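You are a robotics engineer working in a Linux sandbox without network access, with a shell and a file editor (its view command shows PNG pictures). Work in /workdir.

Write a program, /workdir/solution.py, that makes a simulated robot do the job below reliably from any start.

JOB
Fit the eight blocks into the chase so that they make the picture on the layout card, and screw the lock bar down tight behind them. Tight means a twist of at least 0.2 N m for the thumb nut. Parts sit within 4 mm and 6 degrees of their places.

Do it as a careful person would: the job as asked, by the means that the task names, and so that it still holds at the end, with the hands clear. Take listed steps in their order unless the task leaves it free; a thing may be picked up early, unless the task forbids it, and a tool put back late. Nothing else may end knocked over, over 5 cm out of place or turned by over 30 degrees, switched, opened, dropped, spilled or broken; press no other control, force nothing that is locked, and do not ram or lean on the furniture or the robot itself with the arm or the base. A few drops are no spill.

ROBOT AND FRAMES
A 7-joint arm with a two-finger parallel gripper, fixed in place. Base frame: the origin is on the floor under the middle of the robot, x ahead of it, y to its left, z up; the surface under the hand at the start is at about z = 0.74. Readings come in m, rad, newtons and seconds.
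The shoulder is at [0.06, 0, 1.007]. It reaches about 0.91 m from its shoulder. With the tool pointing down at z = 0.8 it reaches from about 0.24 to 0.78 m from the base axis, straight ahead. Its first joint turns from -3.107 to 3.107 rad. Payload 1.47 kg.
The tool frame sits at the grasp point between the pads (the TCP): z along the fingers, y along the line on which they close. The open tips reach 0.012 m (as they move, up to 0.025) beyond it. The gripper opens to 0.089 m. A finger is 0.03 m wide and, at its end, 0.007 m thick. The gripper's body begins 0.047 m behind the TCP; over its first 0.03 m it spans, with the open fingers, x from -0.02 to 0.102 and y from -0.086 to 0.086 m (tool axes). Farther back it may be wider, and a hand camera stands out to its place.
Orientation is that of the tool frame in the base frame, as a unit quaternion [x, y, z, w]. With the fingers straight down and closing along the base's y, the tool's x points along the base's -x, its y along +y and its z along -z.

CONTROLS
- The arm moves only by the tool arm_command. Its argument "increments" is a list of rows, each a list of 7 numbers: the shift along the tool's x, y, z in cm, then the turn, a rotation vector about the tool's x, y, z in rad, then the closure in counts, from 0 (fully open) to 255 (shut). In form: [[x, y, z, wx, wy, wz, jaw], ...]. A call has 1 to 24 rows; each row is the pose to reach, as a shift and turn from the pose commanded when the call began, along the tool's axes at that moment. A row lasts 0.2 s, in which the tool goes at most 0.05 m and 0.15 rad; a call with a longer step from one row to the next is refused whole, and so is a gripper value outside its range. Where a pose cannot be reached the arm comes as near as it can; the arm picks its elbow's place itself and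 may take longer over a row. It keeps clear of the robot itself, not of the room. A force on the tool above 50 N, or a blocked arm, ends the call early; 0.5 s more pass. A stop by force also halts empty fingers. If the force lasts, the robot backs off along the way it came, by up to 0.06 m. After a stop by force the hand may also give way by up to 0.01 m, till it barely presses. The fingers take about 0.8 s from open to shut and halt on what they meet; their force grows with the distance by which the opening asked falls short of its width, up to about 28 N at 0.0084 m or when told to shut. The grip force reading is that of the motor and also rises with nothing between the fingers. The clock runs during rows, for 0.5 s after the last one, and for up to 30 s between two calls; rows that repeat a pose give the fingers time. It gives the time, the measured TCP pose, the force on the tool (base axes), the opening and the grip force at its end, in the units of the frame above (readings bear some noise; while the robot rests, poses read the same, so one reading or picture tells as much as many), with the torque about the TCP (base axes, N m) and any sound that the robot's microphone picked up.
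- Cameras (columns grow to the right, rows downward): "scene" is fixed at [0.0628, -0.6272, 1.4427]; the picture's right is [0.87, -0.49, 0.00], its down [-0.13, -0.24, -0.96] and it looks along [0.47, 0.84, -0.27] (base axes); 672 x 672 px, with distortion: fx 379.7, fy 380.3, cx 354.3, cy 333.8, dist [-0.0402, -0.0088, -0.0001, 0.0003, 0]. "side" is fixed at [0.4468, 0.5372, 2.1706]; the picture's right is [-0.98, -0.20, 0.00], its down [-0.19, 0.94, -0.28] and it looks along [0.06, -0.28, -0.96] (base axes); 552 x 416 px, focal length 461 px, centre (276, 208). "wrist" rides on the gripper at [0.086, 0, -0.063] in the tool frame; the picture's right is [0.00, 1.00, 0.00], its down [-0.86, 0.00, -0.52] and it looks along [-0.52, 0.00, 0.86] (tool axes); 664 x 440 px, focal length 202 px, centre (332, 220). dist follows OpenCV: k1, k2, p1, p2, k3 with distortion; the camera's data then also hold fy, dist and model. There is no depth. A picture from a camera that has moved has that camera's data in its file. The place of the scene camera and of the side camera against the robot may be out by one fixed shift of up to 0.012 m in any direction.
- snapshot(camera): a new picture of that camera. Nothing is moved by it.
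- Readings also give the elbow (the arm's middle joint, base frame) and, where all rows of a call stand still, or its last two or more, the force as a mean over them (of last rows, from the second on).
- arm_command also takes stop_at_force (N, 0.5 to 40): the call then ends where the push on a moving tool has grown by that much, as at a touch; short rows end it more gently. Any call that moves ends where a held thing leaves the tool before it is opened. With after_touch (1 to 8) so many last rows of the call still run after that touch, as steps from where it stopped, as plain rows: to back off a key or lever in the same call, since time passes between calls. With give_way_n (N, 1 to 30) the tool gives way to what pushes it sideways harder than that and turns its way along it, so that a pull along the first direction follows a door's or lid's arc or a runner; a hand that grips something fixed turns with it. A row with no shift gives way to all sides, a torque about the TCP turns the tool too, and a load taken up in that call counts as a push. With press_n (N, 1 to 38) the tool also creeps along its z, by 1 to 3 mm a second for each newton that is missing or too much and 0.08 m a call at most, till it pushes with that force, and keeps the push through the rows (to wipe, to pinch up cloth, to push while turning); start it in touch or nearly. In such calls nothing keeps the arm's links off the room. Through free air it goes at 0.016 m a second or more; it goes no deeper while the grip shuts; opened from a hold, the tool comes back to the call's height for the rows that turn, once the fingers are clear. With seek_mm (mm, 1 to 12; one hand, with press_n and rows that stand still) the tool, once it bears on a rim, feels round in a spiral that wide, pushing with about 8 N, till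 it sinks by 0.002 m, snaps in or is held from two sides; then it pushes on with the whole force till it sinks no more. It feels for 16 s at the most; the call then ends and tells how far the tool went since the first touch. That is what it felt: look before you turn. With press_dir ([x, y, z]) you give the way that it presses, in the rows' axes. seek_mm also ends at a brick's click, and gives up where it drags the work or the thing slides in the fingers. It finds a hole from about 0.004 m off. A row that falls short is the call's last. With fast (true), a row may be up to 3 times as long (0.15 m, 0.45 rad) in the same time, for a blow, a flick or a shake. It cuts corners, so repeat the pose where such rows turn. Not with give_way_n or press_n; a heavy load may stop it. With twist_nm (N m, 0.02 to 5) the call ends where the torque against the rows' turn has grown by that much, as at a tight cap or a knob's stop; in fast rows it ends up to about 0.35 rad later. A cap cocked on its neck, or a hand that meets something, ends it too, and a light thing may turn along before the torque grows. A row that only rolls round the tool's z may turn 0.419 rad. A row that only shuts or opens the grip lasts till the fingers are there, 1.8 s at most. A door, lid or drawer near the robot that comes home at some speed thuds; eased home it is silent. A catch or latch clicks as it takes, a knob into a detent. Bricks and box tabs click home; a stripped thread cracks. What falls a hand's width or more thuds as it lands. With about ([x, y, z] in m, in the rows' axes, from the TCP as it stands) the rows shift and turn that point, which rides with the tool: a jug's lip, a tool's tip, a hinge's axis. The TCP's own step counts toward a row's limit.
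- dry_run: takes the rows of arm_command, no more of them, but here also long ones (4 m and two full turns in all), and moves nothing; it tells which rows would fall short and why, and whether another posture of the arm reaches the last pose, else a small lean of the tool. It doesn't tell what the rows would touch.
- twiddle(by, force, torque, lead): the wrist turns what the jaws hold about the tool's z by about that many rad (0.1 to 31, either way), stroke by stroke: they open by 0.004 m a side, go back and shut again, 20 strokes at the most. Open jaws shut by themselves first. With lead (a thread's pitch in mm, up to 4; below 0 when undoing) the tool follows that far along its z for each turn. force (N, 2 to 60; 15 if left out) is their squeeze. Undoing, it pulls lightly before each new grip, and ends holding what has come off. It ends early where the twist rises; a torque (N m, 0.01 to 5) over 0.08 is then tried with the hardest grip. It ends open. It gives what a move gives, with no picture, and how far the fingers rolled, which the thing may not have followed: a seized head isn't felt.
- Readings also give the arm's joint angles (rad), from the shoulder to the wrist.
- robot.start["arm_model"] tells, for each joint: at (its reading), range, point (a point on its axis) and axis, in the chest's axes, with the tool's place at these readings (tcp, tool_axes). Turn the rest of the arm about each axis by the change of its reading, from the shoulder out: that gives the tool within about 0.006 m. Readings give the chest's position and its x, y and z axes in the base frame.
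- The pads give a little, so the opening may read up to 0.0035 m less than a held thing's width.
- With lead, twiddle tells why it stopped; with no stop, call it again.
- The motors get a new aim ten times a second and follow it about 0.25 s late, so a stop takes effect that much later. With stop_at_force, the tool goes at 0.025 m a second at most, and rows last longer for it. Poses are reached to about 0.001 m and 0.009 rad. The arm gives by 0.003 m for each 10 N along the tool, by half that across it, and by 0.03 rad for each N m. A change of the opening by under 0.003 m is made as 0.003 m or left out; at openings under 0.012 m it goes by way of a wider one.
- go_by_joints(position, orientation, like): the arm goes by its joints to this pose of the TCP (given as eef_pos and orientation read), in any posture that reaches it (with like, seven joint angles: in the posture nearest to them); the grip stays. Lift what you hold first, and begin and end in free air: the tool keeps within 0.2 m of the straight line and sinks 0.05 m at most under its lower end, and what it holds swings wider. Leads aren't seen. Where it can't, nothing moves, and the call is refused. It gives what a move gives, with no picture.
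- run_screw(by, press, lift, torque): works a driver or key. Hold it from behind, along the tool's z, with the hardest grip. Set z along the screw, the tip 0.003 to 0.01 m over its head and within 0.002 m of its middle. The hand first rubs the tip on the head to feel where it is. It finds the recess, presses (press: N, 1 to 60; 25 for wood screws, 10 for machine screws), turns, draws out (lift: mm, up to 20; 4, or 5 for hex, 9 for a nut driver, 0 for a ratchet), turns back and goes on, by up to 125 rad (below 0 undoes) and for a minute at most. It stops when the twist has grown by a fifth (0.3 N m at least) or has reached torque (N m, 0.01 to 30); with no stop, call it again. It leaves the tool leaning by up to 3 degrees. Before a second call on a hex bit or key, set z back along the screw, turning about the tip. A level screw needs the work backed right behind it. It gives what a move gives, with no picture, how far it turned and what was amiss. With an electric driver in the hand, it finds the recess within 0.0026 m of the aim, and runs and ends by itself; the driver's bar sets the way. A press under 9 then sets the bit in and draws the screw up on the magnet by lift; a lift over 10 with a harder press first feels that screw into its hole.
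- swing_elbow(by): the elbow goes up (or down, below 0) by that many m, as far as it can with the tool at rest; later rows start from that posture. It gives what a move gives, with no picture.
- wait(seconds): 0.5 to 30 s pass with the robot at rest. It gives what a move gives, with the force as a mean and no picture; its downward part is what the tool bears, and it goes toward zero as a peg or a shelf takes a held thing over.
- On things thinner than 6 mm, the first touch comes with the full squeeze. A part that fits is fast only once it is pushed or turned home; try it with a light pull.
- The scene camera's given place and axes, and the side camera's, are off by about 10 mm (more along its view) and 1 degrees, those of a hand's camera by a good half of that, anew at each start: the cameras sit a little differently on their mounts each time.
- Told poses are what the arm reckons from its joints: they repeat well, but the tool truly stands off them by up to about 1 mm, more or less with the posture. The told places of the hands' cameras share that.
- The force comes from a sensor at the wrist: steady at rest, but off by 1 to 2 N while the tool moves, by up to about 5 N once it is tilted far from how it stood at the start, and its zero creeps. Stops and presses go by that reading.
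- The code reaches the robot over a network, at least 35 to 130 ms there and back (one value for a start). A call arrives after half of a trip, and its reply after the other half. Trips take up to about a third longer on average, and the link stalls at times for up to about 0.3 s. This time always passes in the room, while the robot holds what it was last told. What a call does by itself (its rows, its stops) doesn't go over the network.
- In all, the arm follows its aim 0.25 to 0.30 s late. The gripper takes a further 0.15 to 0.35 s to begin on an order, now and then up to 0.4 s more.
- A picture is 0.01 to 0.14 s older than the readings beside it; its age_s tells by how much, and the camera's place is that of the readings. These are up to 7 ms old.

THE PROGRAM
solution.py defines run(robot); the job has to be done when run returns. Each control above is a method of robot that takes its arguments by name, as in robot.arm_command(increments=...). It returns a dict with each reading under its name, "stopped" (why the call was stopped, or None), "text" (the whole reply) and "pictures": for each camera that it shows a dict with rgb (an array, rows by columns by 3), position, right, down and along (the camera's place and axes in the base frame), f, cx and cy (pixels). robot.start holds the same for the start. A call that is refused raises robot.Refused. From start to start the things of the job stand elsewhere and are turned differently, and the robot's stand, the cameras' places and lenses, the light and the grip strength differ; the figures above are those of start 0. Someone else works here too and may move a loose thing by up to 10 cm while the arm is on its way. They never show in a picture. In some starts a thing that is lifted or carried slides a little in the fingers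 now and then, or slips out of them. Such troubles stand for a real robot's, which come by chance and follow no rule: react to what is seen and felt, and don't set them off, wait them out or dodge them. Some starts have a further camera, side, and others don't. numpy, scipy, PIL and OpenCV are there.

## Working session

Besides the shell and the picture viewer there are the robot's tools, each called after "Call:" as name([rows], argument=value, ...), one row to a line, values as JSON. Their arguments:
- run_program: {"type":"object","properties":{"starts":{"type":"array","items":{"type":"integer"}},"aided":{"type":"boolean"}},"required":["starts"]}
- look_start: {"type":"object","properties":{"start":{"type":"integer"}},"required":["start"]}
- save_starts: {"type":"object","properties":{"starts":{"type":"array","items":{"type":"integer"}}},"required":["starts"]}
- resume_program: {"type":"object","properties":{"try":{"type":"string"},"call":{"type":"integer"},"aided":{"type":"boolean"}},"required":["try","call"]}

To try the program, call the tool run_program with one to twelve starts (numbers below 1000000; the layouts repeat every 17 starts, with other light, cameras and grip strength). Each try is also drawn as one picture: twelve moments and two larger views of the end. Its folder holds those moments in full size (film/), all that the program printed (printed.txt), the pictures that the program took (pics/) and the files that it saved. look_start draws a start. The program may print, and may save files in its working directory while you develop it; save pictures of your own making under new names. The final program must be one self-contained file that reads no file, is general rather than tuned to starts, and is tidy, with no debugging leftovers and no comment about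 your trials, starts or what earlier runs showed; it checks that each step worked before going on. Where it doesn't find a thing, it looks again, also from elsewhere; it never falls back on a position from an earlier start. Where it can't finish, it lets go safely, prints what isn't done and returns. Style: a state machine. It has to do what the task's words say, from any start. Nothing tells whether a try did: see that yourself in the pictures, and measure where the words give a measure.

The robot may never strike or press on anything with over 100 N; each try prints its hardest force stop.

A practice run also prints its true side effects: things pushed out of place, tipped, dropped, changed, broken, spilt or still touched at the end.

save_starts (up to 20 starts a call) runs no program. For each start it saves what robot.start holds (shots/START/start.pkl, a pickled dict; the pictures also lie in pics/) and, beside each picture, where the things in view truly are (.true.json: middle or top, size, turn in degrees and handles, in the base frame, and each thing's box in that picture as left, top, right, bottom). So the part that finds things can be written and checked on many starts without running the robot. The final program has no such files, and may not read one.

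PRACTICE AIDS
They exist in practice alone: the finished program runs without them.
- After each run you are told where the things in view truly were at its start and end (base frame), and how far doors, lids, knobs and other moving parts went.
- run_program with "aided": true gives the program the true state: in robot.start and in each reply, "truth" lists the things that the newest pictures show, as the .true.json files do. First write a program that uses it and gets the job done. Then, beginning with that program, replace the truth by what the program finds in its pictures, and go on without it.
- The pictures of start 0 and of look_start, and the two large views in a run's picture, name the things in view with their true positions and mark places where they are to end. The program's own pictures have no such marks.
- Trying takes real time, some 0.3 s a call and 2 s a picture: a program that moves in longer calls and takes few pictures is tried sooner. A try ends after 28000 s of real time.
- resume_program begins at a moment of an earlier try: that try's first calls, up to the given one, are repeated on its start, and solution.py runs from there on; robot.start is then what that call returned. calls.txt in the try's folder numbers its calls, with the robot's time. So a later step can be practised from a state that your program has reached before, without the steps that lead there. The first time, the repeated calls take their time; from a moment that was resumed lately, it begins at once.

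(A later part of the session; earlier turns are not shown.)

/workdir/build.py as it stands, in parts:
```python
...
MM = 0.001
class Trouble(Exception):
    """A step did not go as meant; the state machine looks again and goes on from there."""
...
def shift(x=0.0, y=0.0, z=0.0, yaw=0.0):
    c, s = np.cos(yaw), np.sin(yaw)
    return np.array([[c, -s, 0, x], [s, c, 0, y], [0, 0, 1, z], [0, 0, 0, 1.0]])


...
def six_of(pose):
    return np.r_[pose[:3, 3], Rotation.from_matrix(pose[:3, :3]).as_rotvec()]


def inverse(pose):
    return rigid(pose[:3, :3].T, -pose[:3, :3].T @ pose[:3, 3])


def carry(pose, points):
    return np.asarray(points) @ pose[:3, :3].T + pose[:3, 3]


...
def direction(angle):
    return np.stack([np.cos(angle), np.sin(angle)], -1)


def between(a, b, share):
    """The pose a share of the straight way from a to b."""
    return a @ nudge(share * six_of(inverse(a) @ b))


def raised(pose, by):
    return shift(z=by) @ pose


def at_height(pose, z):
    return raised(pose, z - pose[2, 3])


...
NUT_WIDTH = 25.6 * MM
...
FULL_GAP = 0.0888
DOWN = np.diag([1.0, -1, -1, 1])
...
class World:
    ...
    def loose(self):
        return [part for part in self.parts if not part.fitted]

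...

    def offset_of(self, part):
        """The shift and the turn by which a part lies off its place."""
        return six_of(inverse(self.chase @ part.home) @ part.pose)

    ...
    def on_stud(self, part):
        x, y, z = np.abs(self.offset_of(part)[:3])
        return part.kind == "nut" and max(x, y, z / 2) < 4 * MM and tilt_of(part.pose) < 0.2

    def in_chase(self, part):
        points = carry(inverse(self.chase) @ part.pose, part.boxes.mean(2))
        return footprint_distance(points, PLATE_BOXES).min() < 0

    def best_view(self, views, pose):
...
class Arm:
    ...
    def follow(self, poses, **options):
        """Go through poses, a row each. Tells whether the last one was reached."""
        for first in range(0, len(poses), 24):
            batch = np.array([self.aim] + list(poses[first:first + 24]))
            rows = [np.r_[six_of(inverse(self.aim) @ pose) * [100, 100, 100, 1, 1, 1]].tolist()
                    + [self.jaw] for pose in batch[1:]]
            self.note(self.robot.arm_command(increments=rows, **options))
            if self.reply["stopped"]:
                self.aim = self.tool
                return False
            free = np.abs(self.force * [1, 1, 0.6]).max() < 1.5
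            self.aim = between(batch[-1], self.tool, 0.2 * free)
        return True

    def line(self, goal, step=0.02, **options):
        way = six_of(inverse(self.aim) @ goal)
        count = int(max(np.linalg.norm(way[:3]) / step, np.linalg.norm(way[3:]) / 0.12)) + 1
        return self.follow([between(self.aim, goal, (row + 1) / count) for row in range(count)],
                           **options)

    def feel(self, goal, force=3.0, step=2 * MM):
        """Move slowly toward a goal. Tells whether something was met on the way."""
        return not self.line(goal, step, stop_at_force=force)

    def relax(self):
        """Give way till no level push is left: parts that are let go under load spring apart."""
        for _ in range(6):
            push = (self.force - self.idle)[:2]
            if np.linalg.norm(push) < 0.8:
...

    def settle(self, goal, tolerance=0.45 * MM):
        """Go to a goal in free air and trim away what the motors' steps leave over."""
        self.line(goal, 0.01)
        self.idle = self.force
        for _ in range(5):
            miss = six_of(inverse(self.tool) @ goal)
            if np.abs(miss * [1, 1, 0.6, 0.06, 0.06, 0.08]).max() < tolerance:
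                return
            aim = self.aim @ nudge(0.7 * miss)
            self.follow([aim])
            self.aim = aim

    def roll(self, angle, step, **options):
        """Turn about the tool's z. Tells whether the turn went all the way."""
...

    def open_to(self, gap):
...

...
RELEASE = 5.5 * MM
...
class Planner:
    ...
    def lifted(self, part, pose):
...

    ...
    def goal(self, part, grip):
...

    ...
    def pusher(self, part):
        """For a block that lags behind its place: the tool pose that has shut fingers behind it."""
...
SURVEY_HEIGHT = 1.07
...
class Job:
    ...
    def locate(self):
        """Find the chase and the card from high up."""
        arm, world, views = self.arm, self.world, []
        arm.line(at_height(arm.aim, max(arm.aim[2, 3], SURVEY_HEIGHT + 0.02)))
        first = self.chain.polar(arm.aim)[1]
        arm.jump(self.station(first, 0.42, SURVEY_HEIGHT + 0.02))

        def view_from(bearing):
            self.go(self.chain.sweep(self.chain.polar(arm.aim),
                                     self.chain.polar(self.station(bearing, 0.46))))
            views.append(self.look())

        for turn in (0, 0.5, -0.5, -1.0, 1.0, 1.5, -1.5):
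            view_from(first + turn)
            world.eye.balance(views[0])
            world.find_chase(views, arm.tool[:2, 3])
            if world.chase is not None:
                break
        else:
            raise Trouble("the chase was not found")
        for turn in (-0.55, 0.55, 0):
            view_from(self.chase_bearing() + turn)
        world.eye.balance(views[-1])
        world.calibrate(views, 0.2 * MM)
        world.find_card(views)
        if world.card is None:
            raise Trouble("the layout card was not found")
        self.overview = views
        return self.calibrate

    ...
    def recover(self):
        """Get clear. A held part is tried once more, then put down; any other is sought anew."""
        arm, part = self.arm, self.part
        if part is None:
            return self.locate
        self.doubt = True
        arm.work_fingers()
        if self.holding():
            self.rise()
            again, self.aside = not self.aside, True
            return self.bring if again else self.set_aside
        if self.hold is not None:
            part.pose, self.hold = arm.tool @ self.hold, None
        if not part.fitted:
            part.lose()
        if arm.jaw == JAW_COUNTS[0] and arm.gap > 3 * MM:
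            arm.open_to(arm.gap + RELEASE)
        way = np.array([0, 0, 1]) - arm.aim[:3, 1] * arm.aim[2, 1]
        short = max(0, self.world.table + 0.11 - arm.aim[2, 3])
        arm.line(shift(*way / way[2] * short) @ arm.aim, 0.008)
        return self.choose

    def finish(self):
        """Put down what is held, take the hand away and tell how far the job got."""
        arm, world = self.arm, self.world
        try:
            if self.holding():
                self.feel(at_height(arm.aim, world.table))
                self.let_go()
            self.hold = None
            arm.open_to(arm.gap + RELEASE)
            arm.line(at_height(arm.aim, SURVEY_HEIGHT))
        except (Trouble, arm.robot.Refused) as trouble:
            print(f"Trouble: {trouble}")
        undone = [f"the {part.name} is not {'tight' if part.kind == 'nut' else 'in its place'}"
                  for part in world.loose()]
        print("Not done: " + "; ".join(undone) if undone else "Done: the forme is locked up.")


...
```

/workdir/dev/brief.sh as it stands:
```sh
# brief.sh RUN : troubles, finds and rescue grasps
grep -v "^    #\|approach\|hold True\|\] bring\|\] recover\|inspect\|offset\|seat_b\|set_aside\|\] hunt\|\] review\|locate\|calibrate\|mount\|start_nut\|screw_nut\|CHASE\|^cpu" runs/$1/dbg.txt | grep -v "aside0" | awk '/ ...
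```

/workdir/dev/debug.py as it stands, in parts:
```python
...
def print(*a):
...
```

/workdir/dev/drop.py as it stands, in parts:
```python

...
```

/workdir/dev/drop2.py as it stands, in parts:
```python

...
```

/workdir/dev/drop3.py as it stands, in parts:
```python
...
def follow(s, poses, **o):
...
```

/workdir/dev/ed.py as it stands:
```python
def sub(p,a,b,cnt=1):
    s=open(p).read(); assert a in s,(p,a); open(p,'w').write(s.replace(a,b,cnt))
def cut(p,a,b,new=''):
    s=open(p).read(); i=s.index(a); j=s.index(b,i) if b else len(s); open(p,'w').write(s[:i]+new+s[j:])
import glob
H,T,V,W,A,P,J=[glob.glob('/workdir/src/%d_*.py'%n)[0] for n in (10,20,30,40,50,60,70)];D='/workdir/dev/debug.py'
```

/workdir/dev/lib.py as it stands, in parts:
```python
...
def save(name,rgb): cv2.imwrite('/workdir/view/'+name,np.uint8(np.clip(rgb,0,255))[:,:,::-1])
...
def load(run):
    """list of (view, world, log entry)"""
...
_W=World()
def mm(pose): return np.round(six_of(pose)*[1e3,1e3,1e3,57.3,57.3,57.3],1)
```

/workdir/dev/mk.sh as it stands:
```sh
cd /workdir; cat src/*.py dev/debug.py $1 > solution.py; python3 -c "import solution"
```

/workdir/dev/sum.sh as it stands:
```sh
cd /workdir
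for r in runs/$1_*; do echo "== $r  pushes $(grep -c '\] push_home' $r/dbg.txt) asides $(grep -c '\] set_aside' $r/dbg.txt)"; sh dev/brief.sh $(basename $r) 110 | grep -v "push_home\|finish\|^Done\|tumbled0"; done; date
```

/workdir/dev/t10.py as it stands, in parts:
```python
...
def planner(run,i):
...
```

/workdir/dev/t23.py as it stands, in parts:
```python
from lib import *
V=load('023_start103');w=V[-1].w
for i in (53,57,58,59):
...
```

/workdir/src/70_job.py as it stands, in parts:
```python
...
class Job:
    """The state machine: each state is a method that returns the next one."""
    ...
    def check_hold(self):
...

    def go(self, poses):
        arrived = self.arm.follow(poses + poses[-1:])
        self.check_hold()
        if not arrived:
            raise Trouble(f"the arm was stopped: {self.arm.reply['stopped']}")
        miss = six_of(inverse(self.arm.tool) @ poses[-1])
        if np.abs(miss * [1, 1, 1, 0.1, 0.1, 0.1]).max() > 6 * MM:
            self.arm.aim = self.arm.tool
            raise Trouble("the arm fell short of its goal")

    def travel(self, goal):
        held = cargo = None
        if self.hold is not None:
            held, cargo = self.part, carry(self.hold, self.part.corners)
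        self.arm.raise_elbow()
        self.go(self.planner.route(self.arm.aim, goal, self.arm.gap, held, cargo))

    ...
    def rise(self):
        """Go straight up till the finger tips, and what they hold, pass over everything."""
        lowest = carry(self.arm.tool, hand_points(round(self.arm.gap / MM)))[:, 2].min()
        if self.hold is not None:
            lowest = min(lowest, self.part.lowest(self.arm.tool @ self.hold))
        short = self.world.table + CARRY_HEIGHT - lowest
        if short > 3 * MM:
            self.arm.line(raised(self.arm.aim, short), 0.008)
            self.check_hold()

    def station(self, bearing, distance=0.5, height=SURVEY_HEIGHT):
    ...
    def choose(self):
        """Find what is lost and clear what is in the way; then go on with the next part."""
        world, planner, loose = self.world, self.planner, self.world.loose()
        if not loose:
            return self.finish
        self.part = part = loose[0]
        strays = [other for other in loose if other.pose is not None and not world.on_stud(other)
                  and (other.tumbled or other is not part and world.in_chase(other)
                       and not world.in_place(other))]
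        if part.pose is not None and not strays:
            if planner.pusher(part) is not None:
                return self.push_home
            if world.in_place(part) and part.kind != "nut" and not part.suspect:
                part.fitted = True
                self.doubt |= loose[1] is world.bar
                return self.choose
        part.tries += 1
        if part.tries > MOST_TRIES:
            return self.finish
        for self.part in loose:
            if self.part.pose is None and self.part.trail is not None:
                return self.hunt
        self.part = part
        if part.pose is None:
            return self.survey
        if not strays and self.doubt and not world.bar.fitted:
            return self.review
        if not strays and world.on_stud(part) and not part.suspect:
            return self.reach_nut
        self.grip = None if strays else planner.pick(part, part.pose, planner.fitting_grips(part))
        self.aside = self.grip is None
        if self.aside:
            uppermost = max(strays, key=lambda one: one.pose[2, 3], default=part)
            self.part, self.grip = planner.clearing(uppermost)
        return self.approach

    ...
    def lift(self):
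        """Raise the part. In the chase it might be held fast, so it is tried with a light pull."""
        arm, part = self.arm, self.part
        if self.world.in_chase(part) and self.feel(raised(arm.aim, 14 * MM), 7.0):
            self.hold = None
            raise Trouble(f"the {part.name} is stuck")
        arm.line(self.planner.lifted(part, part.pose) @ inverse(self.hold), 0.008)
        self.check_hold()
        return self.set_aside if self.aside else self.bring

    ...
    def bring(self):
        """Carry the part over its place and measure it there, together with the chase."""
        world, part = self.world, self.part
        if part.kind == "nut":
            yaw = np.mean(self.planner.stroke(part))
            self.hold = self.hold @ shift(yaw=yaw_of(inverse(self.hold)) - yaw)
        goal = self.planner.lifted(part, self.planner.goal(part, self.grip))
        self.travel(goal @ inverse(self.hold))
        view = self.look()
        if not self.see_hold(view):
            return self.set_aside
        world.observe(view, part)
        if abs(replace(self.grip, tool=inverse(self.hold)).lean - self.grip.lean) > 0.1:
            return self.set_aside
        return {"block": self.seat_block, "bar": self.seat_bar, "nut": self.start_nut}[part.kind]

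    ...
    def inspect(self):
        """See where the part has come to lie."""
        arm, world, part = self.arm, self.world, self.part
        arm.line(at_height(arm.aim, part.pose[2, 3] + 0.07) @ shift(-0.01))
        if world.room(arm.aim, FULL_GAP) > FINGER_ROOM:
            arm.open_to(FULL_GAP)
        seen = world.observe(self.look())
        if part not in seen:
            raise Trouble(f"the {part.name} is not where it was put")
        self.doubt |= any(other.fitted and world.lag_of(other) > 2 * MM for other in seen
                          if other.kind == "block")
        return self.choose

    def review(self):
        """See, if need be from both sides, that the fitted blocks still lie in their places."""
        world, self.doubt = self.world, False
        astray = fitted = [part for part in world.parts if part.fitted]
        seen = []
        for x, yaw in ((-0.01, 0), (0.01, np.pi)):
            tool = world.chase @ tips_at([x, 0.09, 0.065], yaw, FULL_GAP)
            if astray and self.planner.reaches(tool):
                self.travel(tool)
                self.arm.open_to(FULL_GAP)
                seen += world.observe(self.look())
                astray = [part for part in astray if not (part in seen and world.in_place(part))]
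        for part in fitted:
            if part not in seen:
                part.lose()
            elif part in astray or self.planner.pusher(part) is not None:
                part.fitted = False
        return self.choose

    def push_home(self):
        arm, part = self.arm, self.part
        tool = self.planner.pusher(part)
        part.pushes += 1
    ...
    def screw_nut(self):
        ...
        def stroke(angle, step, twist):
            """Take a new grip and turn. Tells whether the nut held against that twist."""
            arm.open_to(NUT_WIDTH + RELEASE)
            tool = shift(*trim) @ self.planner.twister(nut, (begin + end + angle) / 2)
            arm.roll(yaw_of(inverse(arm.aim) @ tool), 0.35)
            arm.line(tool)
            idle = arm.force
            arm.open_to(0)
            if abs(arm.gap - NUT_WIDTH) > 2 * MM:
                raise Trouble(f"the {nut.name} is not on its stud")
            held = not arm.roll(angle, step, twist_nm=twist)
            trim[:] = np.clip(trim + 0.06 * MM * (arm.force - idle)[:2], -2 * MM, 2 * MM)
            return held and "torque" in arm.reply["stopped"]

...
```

View /workdir/view/a.png

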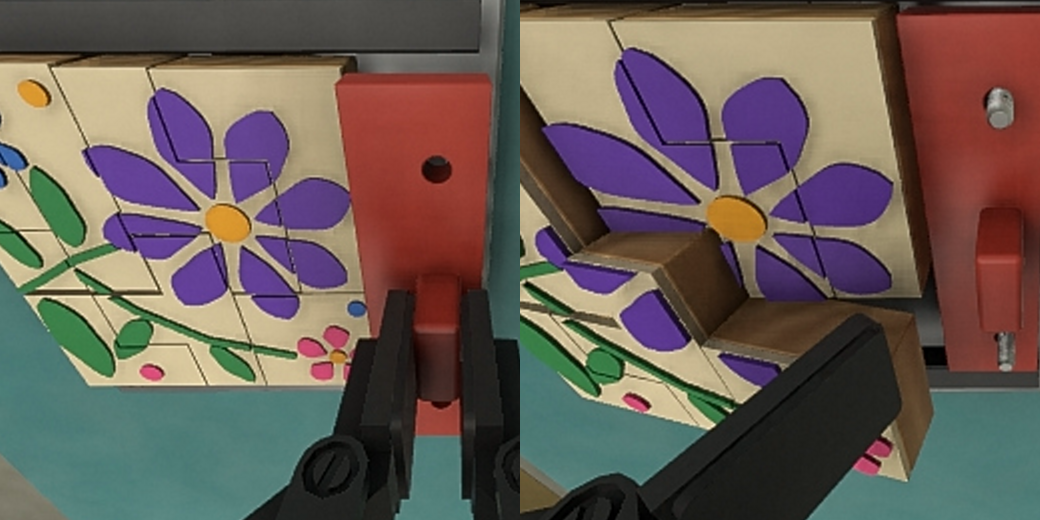

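```bash
cd /workdir/dev; cat > t24.py <<'EOF'
from lib import *
V=load('023_start103');w=V[-1].w
for i in (56,57,58): print(i,V[i].l['gap'],mm(inverse(w.chase)@V[i].tool@DOWN),V[i].l['q'].round(2))
print(repr(np.round(w.chase,5).tolist()))
save('a.png',V[58].raw)
EOF
python3 t24.py; ls ../runs/023_start103/film ../runs/023_start103 | head -30; grep -h "seat_bar" -A2 ../runs/02[123]*/dbg.txt | grep "#.*arm_" | tr -s ' ' | cut -c1-100
```

```text
56 0.012 [477.9 134.6  33.7  -0.3  -0.1  44.5] [-0.28  0.83 -0.59  1.51  0.52  0.96 -0.31]
57 0.012 [  0.  153.7  77.9  -0.4  -0.6 179.9] [ 0.3   0.16 -0.15  2.29  0.03  0.69 -1.52]
58 0.086 [  5.  152.9  47.5  -0.8  -0.2 179.6] [ 0.26  0.22 -0.12  2.31  0.03  0.61 -1.53]
[[0.0761, 0.9971, 0.0, 0.35648], [-0.9971, 0.0761, 0.0, 0.05271], [0.0, 0.0, 1.0, 0.75102], [0.0, 0.0, 0.0, 1.0]]
../runs/023_start103:
calls.txt
dbg.txt
film
film.png
log.pkl
pics
printed.txt
solution.py

../runs/023_start103/film:
00_0s.png
01_38s.png
02_78s.png
03_115s.png
04_171s.png
05_246s.png
06_376s.png
07_535s.png
08_697s.png
09_816s.png
10_954s.png
11_1079s.png
 #543 arm_ [0.1 0.5 0. 0.1 0.1 0.1] F[ 0.4 -2.4 3. ] gap 12.1 
 #411 arm_ [ 0.2 0.8 0.1 -0. -0.1 -0. ] F[-0.3 -0.1 3.5] gap 12.0 
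 #435 arm_ [-0.1 -0. -1.1 -0.3 0.1 -0. ] F[0.2 0.1 2.7] gap 11.8 
 #428 arm_ [ 0.3 1. -0.3 0. -0.1 0. ] F[ 0.2 -2.4 3. ] gap 12.0 
 #541 arm_ [ 0.1 0.7 -0.5 0.1 -0. -0. ] F[ 0.6 -3.1 3.8] gap 12.0 
 #421 arm_ [ 0.2 1. -0.5 0.1 0. 0.1] F[0.5 0.4 3.6] gap 12.0 
 #423 arm_ [ 0.2 0.7 -0.6 -0.1 0.1 0. ] F[ 0.1 -0.1 3.9] gap 12.0 
 #498 arm_ [-0.2 0.6 -0.1 -0.2 -0.1 -0. ] F[-0.2 -0.3 -0.1] gap 12.0 TOUCH
 #412 arm_ [ 0.2 0.3 -0.5 -0.1 0.1 0.1] F[-0.4 -1.3 2.9] gap 12.0 
 #468 arm_ [-0.5 0.2 -0.9 -0.2 -0. 0.1] F[ 0.2 -0. 2.2] gap 12.0 
 #551 arm_ [ 0.1 0.4 -0.6 0.1 -0.2 -0.1] F[-0.3 -1.2 2.9] gap 11.9 
 #387 arm_ [-0.5 1. -0.2 0.2 0.2 0. ] F[ 1.5 -2. 3.6] gap 12.1 
 #399 arm_ [-0.5 0.5 -1.3 0. 0.3 0.2] F[ 0.5 -0.3 2. ] gap 12.0 
 #454 arm_ [-0.3 0.4 -0.3 0.1 -0.2 0.1] F[ 0.6 -0.3 0.4] gap 11.9 TOUCH
 #455 arm_ [-0.1 0.2 0.4 0.2 0.4 0. ] F[-0.5 -0.2 0.7] gap 12.0 TOUCH
 #566 arm_ [-0.3 0.2 -0.5 0.2 0.1 -0.2] F[ 0.3 -0.8 0.6] gap 12.0 TOUCH
 #523 arm_ [-0.4 0.4 -0.1 0.1 0.1 -0.1] F[ 0.2 -1.9 4.2] gap 12.2 
 #386 arm_ [-0.2 0.5 -0.5 -0.1 0. 0. ] F[ 1. -0.1 2.9] gap 12.0 
 #343 arm_ [ 0.2 0.5 -0.3 -0.2 0. 0.1] F[-0.1 0. -0.4] gap 12.0 TOUCH
 #594 arm_ [-0.5 0.5 -0.4 0. -0.1 0.2] F[0.3 0.4 0. ] gap 11.9 TOUCH
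 #359 arm_ [-0.1 0.4 22.2 0.1 0.1 -0. ] F[ 0.5 -0.2 -1.1] gap 12.0 TOUCH
 #360 arm_ [ 0. -1. -1.5 0.2 -0.3 -0.4] F[8.7 2.7 8.4] gap 12.0 
 #391 arm_ [-0.5 0.9 0.1 0.3 0.1 0.1] F[ 0.1 -1.1 5. ] gap 12.1 
 #443 arm_ [-0.4 0.5 -0. 0.2 0.1 0.1] F[ 1.3 -1.5 4.4] gap 12.0 
 #587 arm_ [-0.4 -0.4 -1.5 0. 0.1 -0.2] F[ 0.8 -0.5 1.8] gap 12.0 
 #553 arm_ [ 0.1 -0.1 0.3 0.2 -0.1 0.1] F[0.4 0.2 0.5] gap 12.2 TOUCH
 #389 arm_ [ 0.2 0.9 -0.3 0.2 -0. 0.1] F[-0.8 -0. 2.6] gap 11.9 
 #469 arm_ [-0.5 0.2 -0.3 0.2 0.1 -0.2] F[0.1 0.3 2.8] gap 12.1 
 #442 arm_ [ 0. 0.4 -0.4 -0.3 0. -0.1] F[ 0.7 -1.3 1.2] gap 12.0 TOUCH
 #585 arm_ [ 0. 0.7 -0.3 -0. 0.2 -0. ] F[-0.1 -1.1 3.1] gap 12.0 
```

View /workdir/view/a.png

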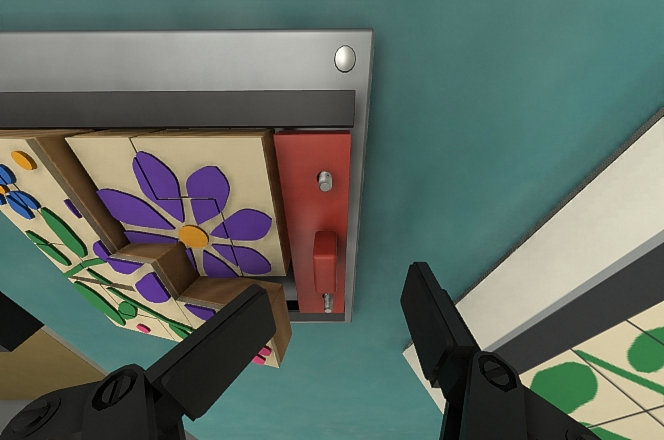

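```bash
cd /workdir/dev && cat > e44.py <<'EOF'
from ed import *
sub(A,"""            if self.reply["stopped"]:
                self.aim = self.tool
                return False
""","""            miss = six_of(inverse(self.tool) @ batch[-1]) * [1, 1, 1, 0.1, 0.1, 0.1]
            if self.reply["stopped"] or np.abs(miss).max() > 6 * MM:
                self.aim = self.tool
                return False
""")
sub(A,"""    def line(self, goal, step=0.02, **options):
        way = six_of(inverse(self.aim) @ goal)
        count = int(max(np.linalg.norm(way[:3]) / step, np.linalg.norm(way[3:]) / 0.12)) + 1
        return self.follow([between(self.aim, goal, (row + 1) / count) for row in range(count)],
                           **options)
""","""    def way_to(self, goal, step=0.02):
        \"\"\"Poses, a row apart, on the straight way to a goal.\"\"\"
        way = six_of(inverse(self.aim) @ goal)
        count = int(max(np.linalg.norm(way[:3]) / step, np.linalg.norm(way[3:]) / 0.12)) + 1
        return [between(self.aim, goal, (row + 1) / count) for row in range(count)]
""")
sub(A,"""        return not self.line(goal, step, stop_at_force=force)
""","""        return not self.follow(self.way_to(goal, step), stop_at_force=force)

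    def seek(self):
        \"\"\"Press down lightly and feel round in a small spiral till the tool sinks.\"\"\"
        self.follow([self.aim] * 2, press_n=8, seek_mm=3)
        self.aim = self.tool
        self.relax()
""")
sub(A,"""        self.line(goal, 0.01)
        self.idle""","""        self.follow(self.way_to(goal, 0.01))
        self.idle""")
cut(J,"    def go(self, poses):","    def travel(",'''    def go(self, poses):
        arrived = self.arm.follow(poses + poses[-1:])
        self.check_hold()
        if not arrived:
            raise Trouble(f"the arm fell short of its goal ({self.arm.reply['stopped']})")

    def straight(self, goal, step=0.02):
        self.go(self.arm.way_to(goal, step))

''')
sub(J,"""            self.arm.line(raised(self.arm.aim, short), 0.008)
            self.check_hold()
""","""            self.straight(raised(self.arm.aim, short), 0.008)
""")
sub(J,"""        arm.line(self.planner.lifted(part, part.pose) @ inverse(self.hold), 0.008)
        self.check_hold()
""","""        self.straight(self.planner.lifted(part, part.pose) @ inverse(self.hold), 0.008)
""")
sub(J,"            arm.line(tool)\n","            arm.follow(arm.way_to(tool))\n")
sub(J,'"torque" in arm.reply["stopped"]','"torque" in str(arm.reply["stopped"])')
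sub(J," arm.line("," self.straight(",99)
sub(J,"Carry the part over its place and measure it there, together with the chase.","Carry the part over its place and see there how it sits in the fingers.")
sub(J,"""        if not loose:
            return self.finish
""","""        if not loose:
            return self.review
""")
sub(J,"""                self.doubt |= loose[1] is world.bar
""","")
sub(J,"""        if not strays and self.doubt and not world.bar.fitted:
            return self.review
        if not strays and world.on_stud(part) and not part.suspect:
            return self.reach_nut
""","""        if not strays and self.doubt and not world.locked():
            return self.review
        if not strays and world.on_stud(part) and not part.suspect:
            return self.reach_nut
        if not strays and part.kind == "block" and world.in_chase(world.bar):
            strays = [world.bar]
""")
sub(J,"""        self.doubt |= any(other.fitted and""","""        self.doubt |= world.bar in world.loose()[:2]
        self.doubt |= any(other.fitted and""")
sub(J,'''        """See where the part has come to lie."""''','''        """See where the part has come to lie. Before and after the bar, all blocks are reviewed."""''')
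sub(J,"""        astray = fitted = [part for part in world.parts if part.fitted]
""","""        astray = fitted = [part for part in world.parts if part.fitted and part.kind == "block"]
""")
sub(J,"""            elif part in astray or self.planner.pusher(part) is not None:
                part.fitted = False
        return self.choose
""","""            elif part in astray or self.planner.pusher(part) is not None:
                part.fitted = False
        if world.locked():
            return self.finish
        world.bar.fitted &= all(part.fitted for part in fitted)
        return self.choose
""")
sub(W,"""    def offset_of(self, part):""","""    def locked(self):
        return any(part.pose is not None and self.on_stud(part) for part in self.parts)

    def offset_of(self, part):""")
sub(W,"""    def in_chase(self, part):
""","""    def in_chase(self, part):
        if part.pose is None:
            return False
""")
EOF
python3 e44.py && grep -n "\.line(" ../src/*.py; sed -i 's/s\.line(\([^;]*\))\(;\|$\)/s.follow(s.way_to(\1))\2/g' drop.py drop2.py drop3.py; grep -n "line(\|way_to" drop*.py | cut -c1-200
cat > miss.py <<'EOF'

# ---- practice: miss the studs on purpose; in every second layout also sweep the blocks after the bar
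_los = Job.lower_on_studs; _M = dict(swept=False)
def lower_on_studs(s):
    rng = np.random.default_rng(_S['calls']); c = s.world.chase
    s.world.chase = c @ shift(*direction(rng.uniform(0, 7)) * rng.uniform(1.5, 2.2) * MM)
    try: return _los(s)
    finally: s.world.chase = c
Job.lower_on_studs = lower_on_studs
_lg = Job.let_go
def let_go(s):
    if _S['state'] == 'seat_bar' and not _M['swept'] and s.world.chase[1, 3] < .15:
        _M['swept'] = True; _r = Job.rise; Job.rise = lambda s: None; _lg(s); Job.rise = _r
        s.arm.settle(at_height(s.arm.aim, s.world.chase[2, 3] + .0465)); s.arm.open_to(FULL_GAP); s.rise(); print('    SWEPT')
    else: _lg(s)
Job.let_go = let_go
EOF
cd ..; sh dev/mk.sh dev/miss.py; awk 'length>100{print FILENAME":"FNR": "$0}' src/*.py; grep -n "straight" src/70_job.py
```

```text
../src/70_job.py:363:            self.arm.line(at_height(self.arm.aim, self.world.table + 0.12))
drop.py:11:        _follow(s, poses[:k] + [between(poses[max(k - 1, 0)], poses[k], _D['rng'].random())]); s.open_to(j.grip.width + .008); s.follow(s.way_to(raised(s.aim, .03))); s.open_to(0); print(' 
drop2.py:11:        _follow(s, poses[:k] + [between(poses[max(k - 1, 0)], poses[k], _D['rng'].random())]); s.open_to(j.grip.width + .008); s.follow(s.way_to(raised(s.aim, .03))); s.open_to(0); print('
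drop3.py:19:        if j.world.room(t, s.gap, [j.part], carry(j.hold, j.part.corners)) > .008 and j.planner.reaches(t): s.follow(s.way_to(t))
drop3.py:20:        s.open_to(j.grip.width + .008); s.follow(s.way_to(raised(s.aim, .03))); s.open_to(0); print('    DROP')
60:    def straight(self, goal, step=0.02):
76:        """Go straight up till the finger tips, and what they hold, pass over everything."""
82:            self.straight(raised(self.arm.aim, short), 0.008)
95:        self.straight(at_height(arm.aim, max(arm.aim[2, 3], SURVEY_HEIGHT + 0.02)))
246:        self.straight(self.planner.hover(part, part.pose, grip))
272:        self.straight(self.planner.lifted(part, part.pose) @ inverse(self.hold), 0.008)
368:        self.straight(at_height(arm.aim, part.pose[2, 3] + 0.07) @ shift(-0.01))
414:        self.straight(shift(*(part.pose - arm.aim)[:2, 3]) @ arm.aim)
497:        self.straight(raised(tool, 0.03))
521:        self.straight(shift(*way / way[2] * short) @ arm.aim, 0.008)
533:            self.straight(at_height(arm.aim, SURVEY_HEIGHT))
```

```bash
cd /workdir/dev && cat > e45.py <<'EOF'
from ed import *
sub(A,"""    def feel(self, goal""","""    def line(self, goal, step=0.02, **options):
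        return self.follow(self.way_to(goal, step), **options)

    def feel(self, goal""")
sub(A,"not self.follow(self.way_to(goal, step), stop_at_force=force)","not self.line(goal, step, stop_at_force=force)")
sub(A,"self.follow(self.way_to(goal, 0.01))","self.line(goal, 0.01)")
sub(J,"arm.follow(arm.way_to(tool))","arm.line(tool)")
sub(J,"self.straight(at_height(arm.aim, max(","arm.line(at_height(arm.aim, max(")
sub(J,"self.straight(shift(*way / way[2]","arm.line(shift(*way / way[2]")
sub(J,"self.straight(at_height(arm.aim, SURVEY_HEIGHT))","arm.line(at_height(arm.aim, SURVEY_HEIGHT))")
EOF
python3 e45.py; cd ..; sh dev/mk.sh dev/miss.py; awk 'length>100{print FILENAME":"FNR": "$0}' src/*.py
cat > dev/fin.py <<'EOF'
# fin.py BATCH : worst true offset of blocks in the last review views
from lib import *
for r in sorted(glob.glob('/workdir/runs/%s_*'%sys.argv[1])):
    L=pickle.load(open(r+'/log.pkl','rb'));c=L[-1]['chase'];o={}
    for l in L:
        for t in l['truth'] or []:
            for p in _W.parts[:8]:
                if p.name==t['name']: o[p.name]=carry(inverse(c@p.home),t['centre'])*1e3-[0,0,11.8]
    print(r[-8:],len(o),np.abs(list(o.values())).max(0).round(1),end=' | ')
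EOF
```

```text
(no output)
```

Call:
run_program(starts=[103,10,7,15], aided=true)

```text
start 103: the program ran to its end; ended at 971 s after 715 calls; force stops 0; side effects: none; picture: runs/024_start103/film.png
truly, at the start (base frame, m): hook block middle [0.398, -0.296, 0.752], turned 63.0 degrees; large square block middle [0.311, 0.391, 0.752], turned 50.0 degrees; zigzag block middle [0.509, -0.122, 0.752], turned -30.0 degrees; branch block middle [0.29, 0.179, 0.752], turned -107.0 degrees; long block middle [0.431, 0.35, 0.752], turned -164.0 degrees; corner block middle [0.425, 0.246, 0.752], turned 12.0 degrees; short block middle [0.407, -0.167, 0.752], turned 172.0 degrees; small square block middle [0.592, -0.233, 0.752], turned 138.0 degrees; lock bar middle [0.53, -0.41, 0.757], turned 139.0 degrees; thumb nut middle [0.354, 0.487, 0.751], turned 145.0 degrees; thumb nut middle [0.532, 0.48, 0.751], turned 77.0 degrees
truly, at the end (base frame, m): hook block middle [0.457, 0.086, 0.762], turned -86.0 degrees; large square block middle [0.462, 0.021, 0.762], turned -86.0 degrees; zigzag block middle [0.431, 0.084, 0.762], turned -86.0 degrees; branch block middle [0.41, 0.03, 0.762], turned -86.0 degrees; long block middle [0.393, 0.082, 0.762], turned -86.0 degrees; corner block middle [0.385, 0.015, 0.762], turned -86.0 degrees; short block middle [0.366, 0.093, 0.762], turned -86.0 degrees; small square block middle [0.369, 0.054, 0.762], turned -86.0 degrees; lock bar middle [0.505, 0.063, 0.767], turned -86.0 degrees; thumb nut middle [0.512, 0.02, 0.773], turned 0.0 degrees; thumb nut middle [0.506, 0.108, 0.773], turned -47.0 degrees; layout card middle [0.75, 0.082, 0.873], turned -106.0 degrees
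Done: the forme is locked up.
cpu 31 views 71

start 10: the program ran to its end; ended at 1053 s after 766 calls; force stops 0; side effects: none; picture: runs/024_start10/film.png
truly, at the start (base frame, m): hook block middle [0.389, -0.254, 0.752], turned 126.0 degrees; large square block middle [0.25, 0.27, 0.752], turned 17.0 degrees; zigzag block middle [0.547, -0.13, 0.752], turned 34.0 degrees; branch block middle [0.302, 0.187, 0.752], turned -105.0 degrees; long block middle [0.498, 0.301, 0.752], turned -157.0 degrees; corner block middle [0.48, 0.207, 0.752], turned 77.0 degrees; short block middle [0.311, -0.119, 0.752], turned 173.0 degrees; small square block middle [0.483, -0.201, 0.752], turned 62.0 degrees; lock bar middle [0.552, -0.337, 0.757], turned 15.0 degrees; thumb nut middle [0.622, 0.329, 0.751], turned 87.0 degrees; thumb nut middle [0.436, 0.435, 0.751], turned 94.0 degrees; layout card middle [0.743, 0.075, 0.873], turned -88.0 degrees
truly, at the end (base frame, m): hook block middle [0.458, 0.061, 0.762], turned -76.0 degrees; large square block middle [0.474, -0.002, 0.762], turned -76.0 degrees; zigzag block middle [0.433, 0.055, 0.762], turned -76.0 degrees; branch block middle [0.42, -0.002, 0.762], turned -76.0 degrees; long block middle [0.395, 0.047, 0.762], turned -76.0 degrees; corner block middle [0.399, -0.02, 0.762], turned -76.0 degrees; short block middle [0.367, 0.054, 0.762], turned -76.0 degrees; small square block middle [0.377, 0.014, 0.762], turned -76.0 degrees; lock bar middle [0.508, 0.047, 0.767], turned -76.0 degrees; thumb nut middle [0.502, 0.091, 0.773], turned -19.0 degrees; thumb nut middle [0.523, 0.005, 0.773], turned -41.0 degrees; layout card middle [0.743, 0.075, 0.873], turned -88.0 degrees
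Done: the forme is locked up.
cpu 30 views 71

start 7: the program ran to its end; ended at 1085 s after 840 calls; force stops 0; side effects: none; picture: runs/024_start7/film.png
truly, at the start (base frame, m): hook block middle [0.294, -0.481, 0.752], turned 46.0 degrees; large square block middle [0.414, 0.144, 0.752], turned -27.0 degrees; zigzag block middle [0.532, -0.379, 0.752], turned -37.0 degrees; branch block middle [0.349, 0.043, 0.752], turned -71.0 degrees; long block middle [0.514, 0.052, 0.752], turned 152.0 degrees; corner block middle [0.488, -0.043, 0.752], turned -71.0 degrees; short block middle [0.376, -0.36, 0.752], turned 152.0 degrees; small square block middle [0.408, -0.435, 0.752], turned -51.0 degrees; lock bar middle [0.348, -0.608, 0.757], turned 9.0 degrees; thumb nut middle [0.575, -0.173, 0.751], turned 42.0 degrees; thumb nut middle [0.589, 0.335, 0.751], turned 60.0 degrees
truly, at the end (base frame, m): hook block middle [0.485, -0.157, 0.762], turned -97.0 degrees; large square block middle [0.478, -0.221, 0.762], turned -97.0 degrees; zigzag block middle [0.46, -0.154, 0.762], turned -97.0 degrees; branch block middle [0.428, -0.202, 0.762], turned -97.0 degrees; long block middle [0.421, -0.148, 0.762], turned -97.0 degrees; corner block middle [0.401, -0.212, 0.762], turned -97.0 degrees; short block middle [0.398, -0.132, 0.762], turned -97.0 degrees; small square block middle [0.393, -0.17, 0.762], turned -97.0 degrees; lock bar middle [0.528, -0.188, 0.767], turned -97.0 degrees; thumb nut middle [0.527, -0.232, 0.773], turned -59.0 degrees; thumb nut middle [0.537, -0.144, 0.773], turned -64.0 degrees; layout card middle [0.778, -0.285, 0.873], turned -114.0 degrees
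Done: the forme is locked up.
cpu 30 views 70

start 15: the program ran to its end; ended at 1127 s after 851 calls; force stops 0; side effects: none; picture: runs/024_start15/film.png
truly, at the start (base frame, m): hook block middle [0.526, 0.086, 0.752], turned 110.0 degrees; large square block middle [0.068, 0.478, 0.752], turned 36.0 degrees; zigzag block middle [0.538, 0.307, 0.752], turned -142.0 degrees; branch block middle [0.147, 0.378, 0.752], turned -65.0 degrees; long block middle [0.222, 0.609, 0.752], turned -138.0 degrees; corner block middle [0.26, 0.5, 0.752], turned -81.0 degrees; short block middle [0.419, 0.193, 0.752], turned -120.0 degrees; small square block middle [0.542, 0.206, 0.752], turned 49.0 degrees; lock bar middle [0.733, 0.213, 0.757], turned 55.0 degrees; thumb nut middle [-0.027, 0.57, 0.751], turned 144.0 degrees; thumb nut middle [0.241, 0.302, 0.751], turned -46.0 degrees; layout card middle [0.542, 0.561, 0.873], turned -28.0 degrees
truly, at the end (base frame, m): hook block middle [0.368, 0.402, 0.762], turned -40.0 degrees; large square block middle [0.418, 0.361, 0.762], turned -40.0 degrees; zigzag block middle [0.351, 0.382, 0.762], turned -40.0 degrees; branch block middle [0.375, 0.329, 0.762], turned -39.0 degrees; long block middle [0.326, 0.353, 0.762], turned -40.0 degrees; corner block middle [0.369, 0.302, 0.762], turned -39.0 degrees; short block middle [0.3, 0.342, 0.762], turned -40.0 degrees; small square block middle [0.329, 0.317, 0.762], turned -40.0 degrees; lock bar middle [0.417, 0.421, 0.767], turned -40.0 degrees; thumb nut middle [0.453, 0.396, 0.773], turned -5.0 degrees; thumb nut middle [0.385, 0.453, 0.773], turned -135.0 degrees; layout card middle [0.542, 0.561, 0.873], turned -28.0 degrees
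Done: the forme is locked up.
cpu 30 views 70
```

```bash
sh /workdir/dev/sum.sh 024; cd /workdir/dev; python3 fin.py 024; echo; grep -h "\] seat_bar\|\] start_nut" -A2 ../runs/024*/dbg.txt | grep -v "^--\|screw_nut\|inspect" | tr -s ' ' | cut -c1-100
```

```text
== runs/024_start10  pushes 3 asides 0
 SWEPT
== runs/024_start103  pushes 1 asides 0
 SWEPT
== runs/024_start15  pushes 2 asides 0
== runs/024_start7  pushes 4 asides 0
 SWEPT
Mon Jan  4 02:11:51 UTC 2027

[524s #406 v58] seat_bar lock bar 
 #411 arm_ [ 1.2 -0.1 22.6 0.1 0.1 -0.1] F[-0.5 -1. 0.3] gap 12.0 TOUCH
 #412 arm_ [-2.7 -0.7 -1.5 0. 0.6 0.2] F[-0.5 -1.1 0.5] gap 12.0 stopped in row 2: it sank and bears
[587s #459 v65] start_nut left thumb nut 
 #462 arm_ [ 0.4 1.3 11.9 0.2 -0.1 0.1] F[-0.2 -0.4 -0.2] gap 26.0 TOUCH
 #463 arm_ [-3. 0.2 5.3 0.2 0.1 -0.1] F[-0. 0.4 0.3] gap 25.6 stopped in row 2: it sank and bears ag
[825s #613 v69] start_nut right thumb nut 
 #619 arm_ [ 0.2 0.6 11.7 -0.2 0.3 -0.1] F[-1. -0.4 -1.4] gap 25.2 TOUCH
 #620 arm_ [-1.9 0.6 5.8 -0.3 -0.1 0.1] F[-1. -0.5 -0.2] gap 25.2 stopped in row 2: it sank and bear
[465s #363 v58] seat_bar lock bar 
 #370 arm_ [-0.2 1.1 24. -0.1 0.2 -0.3] F[ 0.2 -0. -0.1] gap 12.0 TOUCH
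 #371 arm_ [-0.6 -0.9 -0.3 0.2 -0.3 -0.3] F[ 0.1 -0.4 1. ] gap 12.0 stopped in row 2: it sank and be
[522s #402 v65] start_nut left thumb nut 
 #404 arm_ [-0.1 0.2 12.1 -0.1 -0.1 -0.1] F[-0.1 -0.4 0.6] gap 26.0 TOUCH
 #405 arm_ [ 0.8 -2.1 6.6 0.3 -0.2 -0.3] F[0.1 0.3 0.5] gap 25.5 stopped in row 2: it sank and bears
[747s #556 v69] start_nut right thumb nut 
 #559 arm_ [-0.1 1.5 6.4 0.1 -0.1 0.2] F[0.1 2. 0.4] gap 26.0 TOUCH
[582s #477 v58] seat_bar lock bar 
 #479 arm_ [ 0.4 1.2 23.5 0.2 0.2 -0.1] F[0.6 0.4 0.2] gap 11.9 TOUCH
 #480 arm_ [-1.2 0.7 -0.8 -0.2 -0.2 0. ] F[ 0.1 -0.9 0.4] gap 11.9 stopped in row 2: it sank and bea
[629s #514 v64] start_nut left thumb nut 
 #521 arm_ [ 0.3 1.8 6.1 0.1 0. -0.1] F[0.5 0.4 0.8] gap 25.1 TOUCH
[878s #681 v68] start_nut right thumb nut 
 #684 arm_ [-0.1 0.3 11.8 0.2 0.1 -0.2] F[ 0.2 -0.4 0.9] gap 25.1 TOUCH
 #685 arm_ [ 1.8 -0.3 5.9 0.5 -0.3 -0.1] F[0.1 0.8 0.6] gap 25.1 stopped in row 2: it sank and bears
[558s #474 v59] seat_bar lock bar 
 #481 arm_ [ 1. 0.5 23.3 -0. 0. -0.1] F[ 0.3 -0.5 0.5] gap 12.0 TOUCH
 #482 arm_ [-1.4 1.5 -1. -0.2 -0.4 -0. ] F[ 0.4 -0.6 -0.8] gap 12.0 stopped in row 2: it sank and be
[614s #523 v65] start_nut left thumb nut 
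 #530 arm_ [-0.5 0. 11.7 0.1 0.1 0.1] F[ 0.3 -0.3 0.2] gap 26.0 TOUCH
 #531 arm_ [-2.8 -0. 5.9 -0.2 -0.1 -0. ] F[ 1. -0.4 0.5] gap 26.0 stopped in row 2: it sank and bear
[852s #690 v69] start_nut right thumb nut 
 #697 arm_ [ 0.5 0.5 12. -0.1 0.1 -0.3] F[ 0.6 -0.7 0.5] gap 24.8 TOUCH
 #698 arm_ [-2.5 -0.7 6.1 0.1 -0.4 -0.1] F[1.3 0.7 1.3] gap 24.8 stopped in row 2: it sank and bearsTraceback (most recent call last):
  File "/workdir/dev/fin.py", line 7, in <module>
    for p in _W.parts[:8]:
             ^^
NameError: name '_W' is not defined
```

```bash
cd /workdir/dev && sed -i 's/^from lib import \*/from lib import *\nfrom lib import _W/' fin.py && python3 fin.py 024; cat > fake.py <<'EOF'

# ---- practice: faked troubles
_F = dict(catch=0, hook=False, nut=0)
_lb = Job.lower_block
def lower_block(s):
    if s.part is s.world.parts[3 + int(s.world.chase[1, 3] * 1e3) % 4] and _F['catch'] < 2:
        _F['catch'] += 1; return False
    return _lb(s)
Job.lower_block = lower_block
_choose = Job.choose
def choose(s):
    w = s.world; h = w.parts[7]
    if w.loose() and w.loose()[0] is h and not _F['hook']:
        _F['hook'] = True; h.pose = w.chase @ h.home; h.fitted = True; s.doubt = False; print('    FAKE hook')
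    return _choose(s)
Job.choose = choose
_sn = Job.screw_nut
def screw_nut(s):
    _F['nut'] += 1
    if _F['nut'] > 2: return _sn(s)
    if _F['nut'] == 2:
        for k in range(5): s.arm.open_to(NUT_WIDTH + RELEASE); s.arm.roll(-.6, .3); s.arm.open_to(0); s.arm.roll(.6, .2)
    n = s.part; n.pose, n.suspect = s.world.chase @ n.home, True
    s.arm.open_to(NUT_WIDTH + RELEASE); s.rise(); raise Trouble('FAKE not tight')
Job.screw_nut = screw_nut
EOF
cd ..; sh dev/mk.sh dev/fake.py
```

```text
_start10 8 [1.3 1.2 1.2] | start103 8 [0.7 1.4 1.1] | _start15 8 [1.  2.2 0.6] | 4_start7 8 [1.  1.3 0.4] | 
```

Call:
run_program(starts=[10,7,15], aided=true)

```text
start 10: the program ran to its end; ended at 1983 s after 1621 calls; force stops 0; side effects: none; picture: runs/025_start10/film.png
truly, at the start (base frame, m): hook block middle [0.389, -0.254, 0.752], turned 126.0 degrees; large square block middle [0.25, 0.27, 0.752], turned 17.0 degrees; zigzag block middle [0.547, -0.13, 0.752], turned 34.0 degrees; branch block middle [0.302, 0.187, 0.752], turned -105.0 degrees; long block middle [0.498, 0.301, 0.752], turned -157.0 degrees; corner block middle [0.48, 0.207, 0.752], turned 77.0 degrees; short block middle [0.311, -0.119, 0.752], turned 173.0 degrees; small square block middle [0.483, -0.201, 0.752], turned 62.0 degrees; lock bar middle [0.552, -0.337, 0.757], turned 15.0 degrees; thumb nut middle [0.622, 0.329, 0.751], turned 87.0 degrees; thumb nut middle [0.436, 0.435, 0.751], turned 94.0 degrees; layout card middle [0.743, 0.075, 0.873], turned -88.0 degrees
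truly, at the end (base frame, m): hook block middle [0.389, -0.254, 0.752], turned 126.0 degrees; large square block middle [0.25, 0.27, 0.752], turned 17.0 degrees; zigzag block middle [0.547, -0.13, 0.752], turned 34.0 degrees; branch block middle [0.302, 0.187, 0.752], turned -105.0 degrees; long block middle [0.426, 0.213, 0.752], turned -60.0 degrees; corner block middle [0.398, -0.02, 0.762], turned -76.0 degrees; short block middle [0.367, 0.054, 0.762], turned -76.0 degrees; small square block middle [0.425, -0.128, 0.752], turned -109.0 degrees; lock bar middle [0.552, -0.337, 0.757], turned 15.0 degrees; thumb nut middle [0.622, 0.329, 0.751], turned 87.0 degrees; thumb nut middle [0.436, 0.435, 0.751], turned 94.0 degrees; layout card middle [0.743, 0.075, 0.873], turned -88.0 degrees
Not done: the small square block is not in its place; the corner block is not in its place; the long block is not in its place; the branch block is not in its place; the zigzag block is not in its place; the large square block is not in its place; the hook block is not in its place; the lock bar is not in its place; the left thumb nut is not tight; the right thumb nut is not tight
cpu 82 views 266

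start 7: the program ran to its end; ended at 1536 s after 1236 calls; force stops 0; side effects: none; picture: runs/025_start7/film.png
truly, at the start (base frame, m): hook block middle [0.294, -0.481, 0.752], turned 46.0 degrees; large square block middle [0.414, 0.144, 0.752], turned -27.0 degrees; zigzag block middle [0.532, -0.379, 0.752], turned -37.0 degrees; branch block middle [0.349, 0.043, 0.752], turned -71.0 degrees; long block middle [0.514, 0.052, 0.752], turned 152.0 degrees; corner block middle [0.488, -0.043, 0.752], turned -71.0 degrees; short block middle [0.376, -0.36, 0.752], turned 152.0 degrees; small square block middle [0.408, -0.435, 0.752], turned -51.0 degrees; lock bar middle [0.348, -0.608, 0.757], turned 9.0 degrees; thumb nut middle [0.575, -0.173, 0.751], turned 42.0 degrees; thumb nut middle [0.589, 0.335, 0.751], turned 60.0 degrees
truly, at the end (base frame, m): hook block middle [0.485, -0.157, 0.762], turned -97.0 degrees; large square block middle [0.478, -0.221, 0.762], turned -97.0 degrees; zigzag block middle [0.46, -0.154, 0.762], turned -97.0 degrees; branch block middle [0.428, -0.202, 0.762], turned -97.0 degrees; long block middle [0.421, -0.148, 0.762], turned -97.0 degrees; corner block middle [0.401, -0.212, 0.762], turned -97.0 degrees; short block middle [0.398, -0.132, 0.762], turned -97.0 degrees; small square block middle [0.393, -0.171, 0.762], turned -97.0 degrees; lock bar middle [0.528, -0.188, 0.767], turned -97.0 degrees; thumb nut middle [0.537, -0.144, 0.779], turned -53.0 degrees; thumb nut middle [0.589, 0.335, 0.751], turned 60.0 degrees; layout card middle [0.778, -0.285, 0.873], turned -114.0 degrees
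Not done: the left thumb nut is not tight; the right thumb nut is not tight
cpu 114 views 167

start 15: the program ran to its end; ended at 1949 s after 1482 calls; force stops 0; side effects: none; picture: runs/025_start15/film.png
truly, at the start (base frame, m): hook block middle [0.526, 0.086, 0.752], turned 110.0 degrees; large square block middle [0.068, 0.478, 0.752], turned 36.0 degrees; zigzag block middle [0.538, 0.307, 0.752], turned -142.0 degrees; branch block middle [0.147, 0.378, 0.752], turned -65.0 degrees; long block middle [0.222, 0.609, 0.752], turned -138.0 degrees; corner block middle [0.26, 0.5, 0.752], turned -81.0 degrees; short block middle [0.419, 0.193, 0.752], turned -120.0 degrees; small square block middle [0.542, 0.206, 0.752], turned 49.0 degrees; lock bar middle [0.733, 0.213, 0.757], turned 55.0 degrees; thumb nut middle [-0.027, 0.57, 0.751], turned 144.0 degrees; thumb nut middle [0.241, 0.302, 0.751], turned -46.0 degrees; layout card middle [0.542, 0.561, 0.873], turned -28.0 degrees
truly, at the end (base frame, m): hook block middle [0.368, 0.402, 0.762], turned -40.0 degrees; large square block middle [0.418, 0.361, 0.762], turned -40.0 degrees; zigzag block middle [0.352, 0.382, 0.762], turned -40.0 degrees; branch block middle [0.375, 0.329, 0.762], turned -39.0 degrees; long block middle [0.326, 0.353, 0.762], turned -40.0 degrees; corner block middle [0.369, 0.301, 0.762], turned -39.0 degrees; short block middle [0.3, 0.342, 0.762], turned -40.0 degrees; small square block middle [0.329, 0.317, 0.762], turned -40.0 degrees; lock bar middle [0.417, 0.421, 0.767], turned -40.0 degrees; thumb nut middle [0.453, 0.396, 0.773], turned 0.0 degrees; thumb nut middle [0.385, 0.453, 0.773], turned 98.0 degrees; layout card middle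 [0.542, 0.561, 0.873], turned -28.0 degrees
Done: the forme is locked up.
cpu 92 views 153
```

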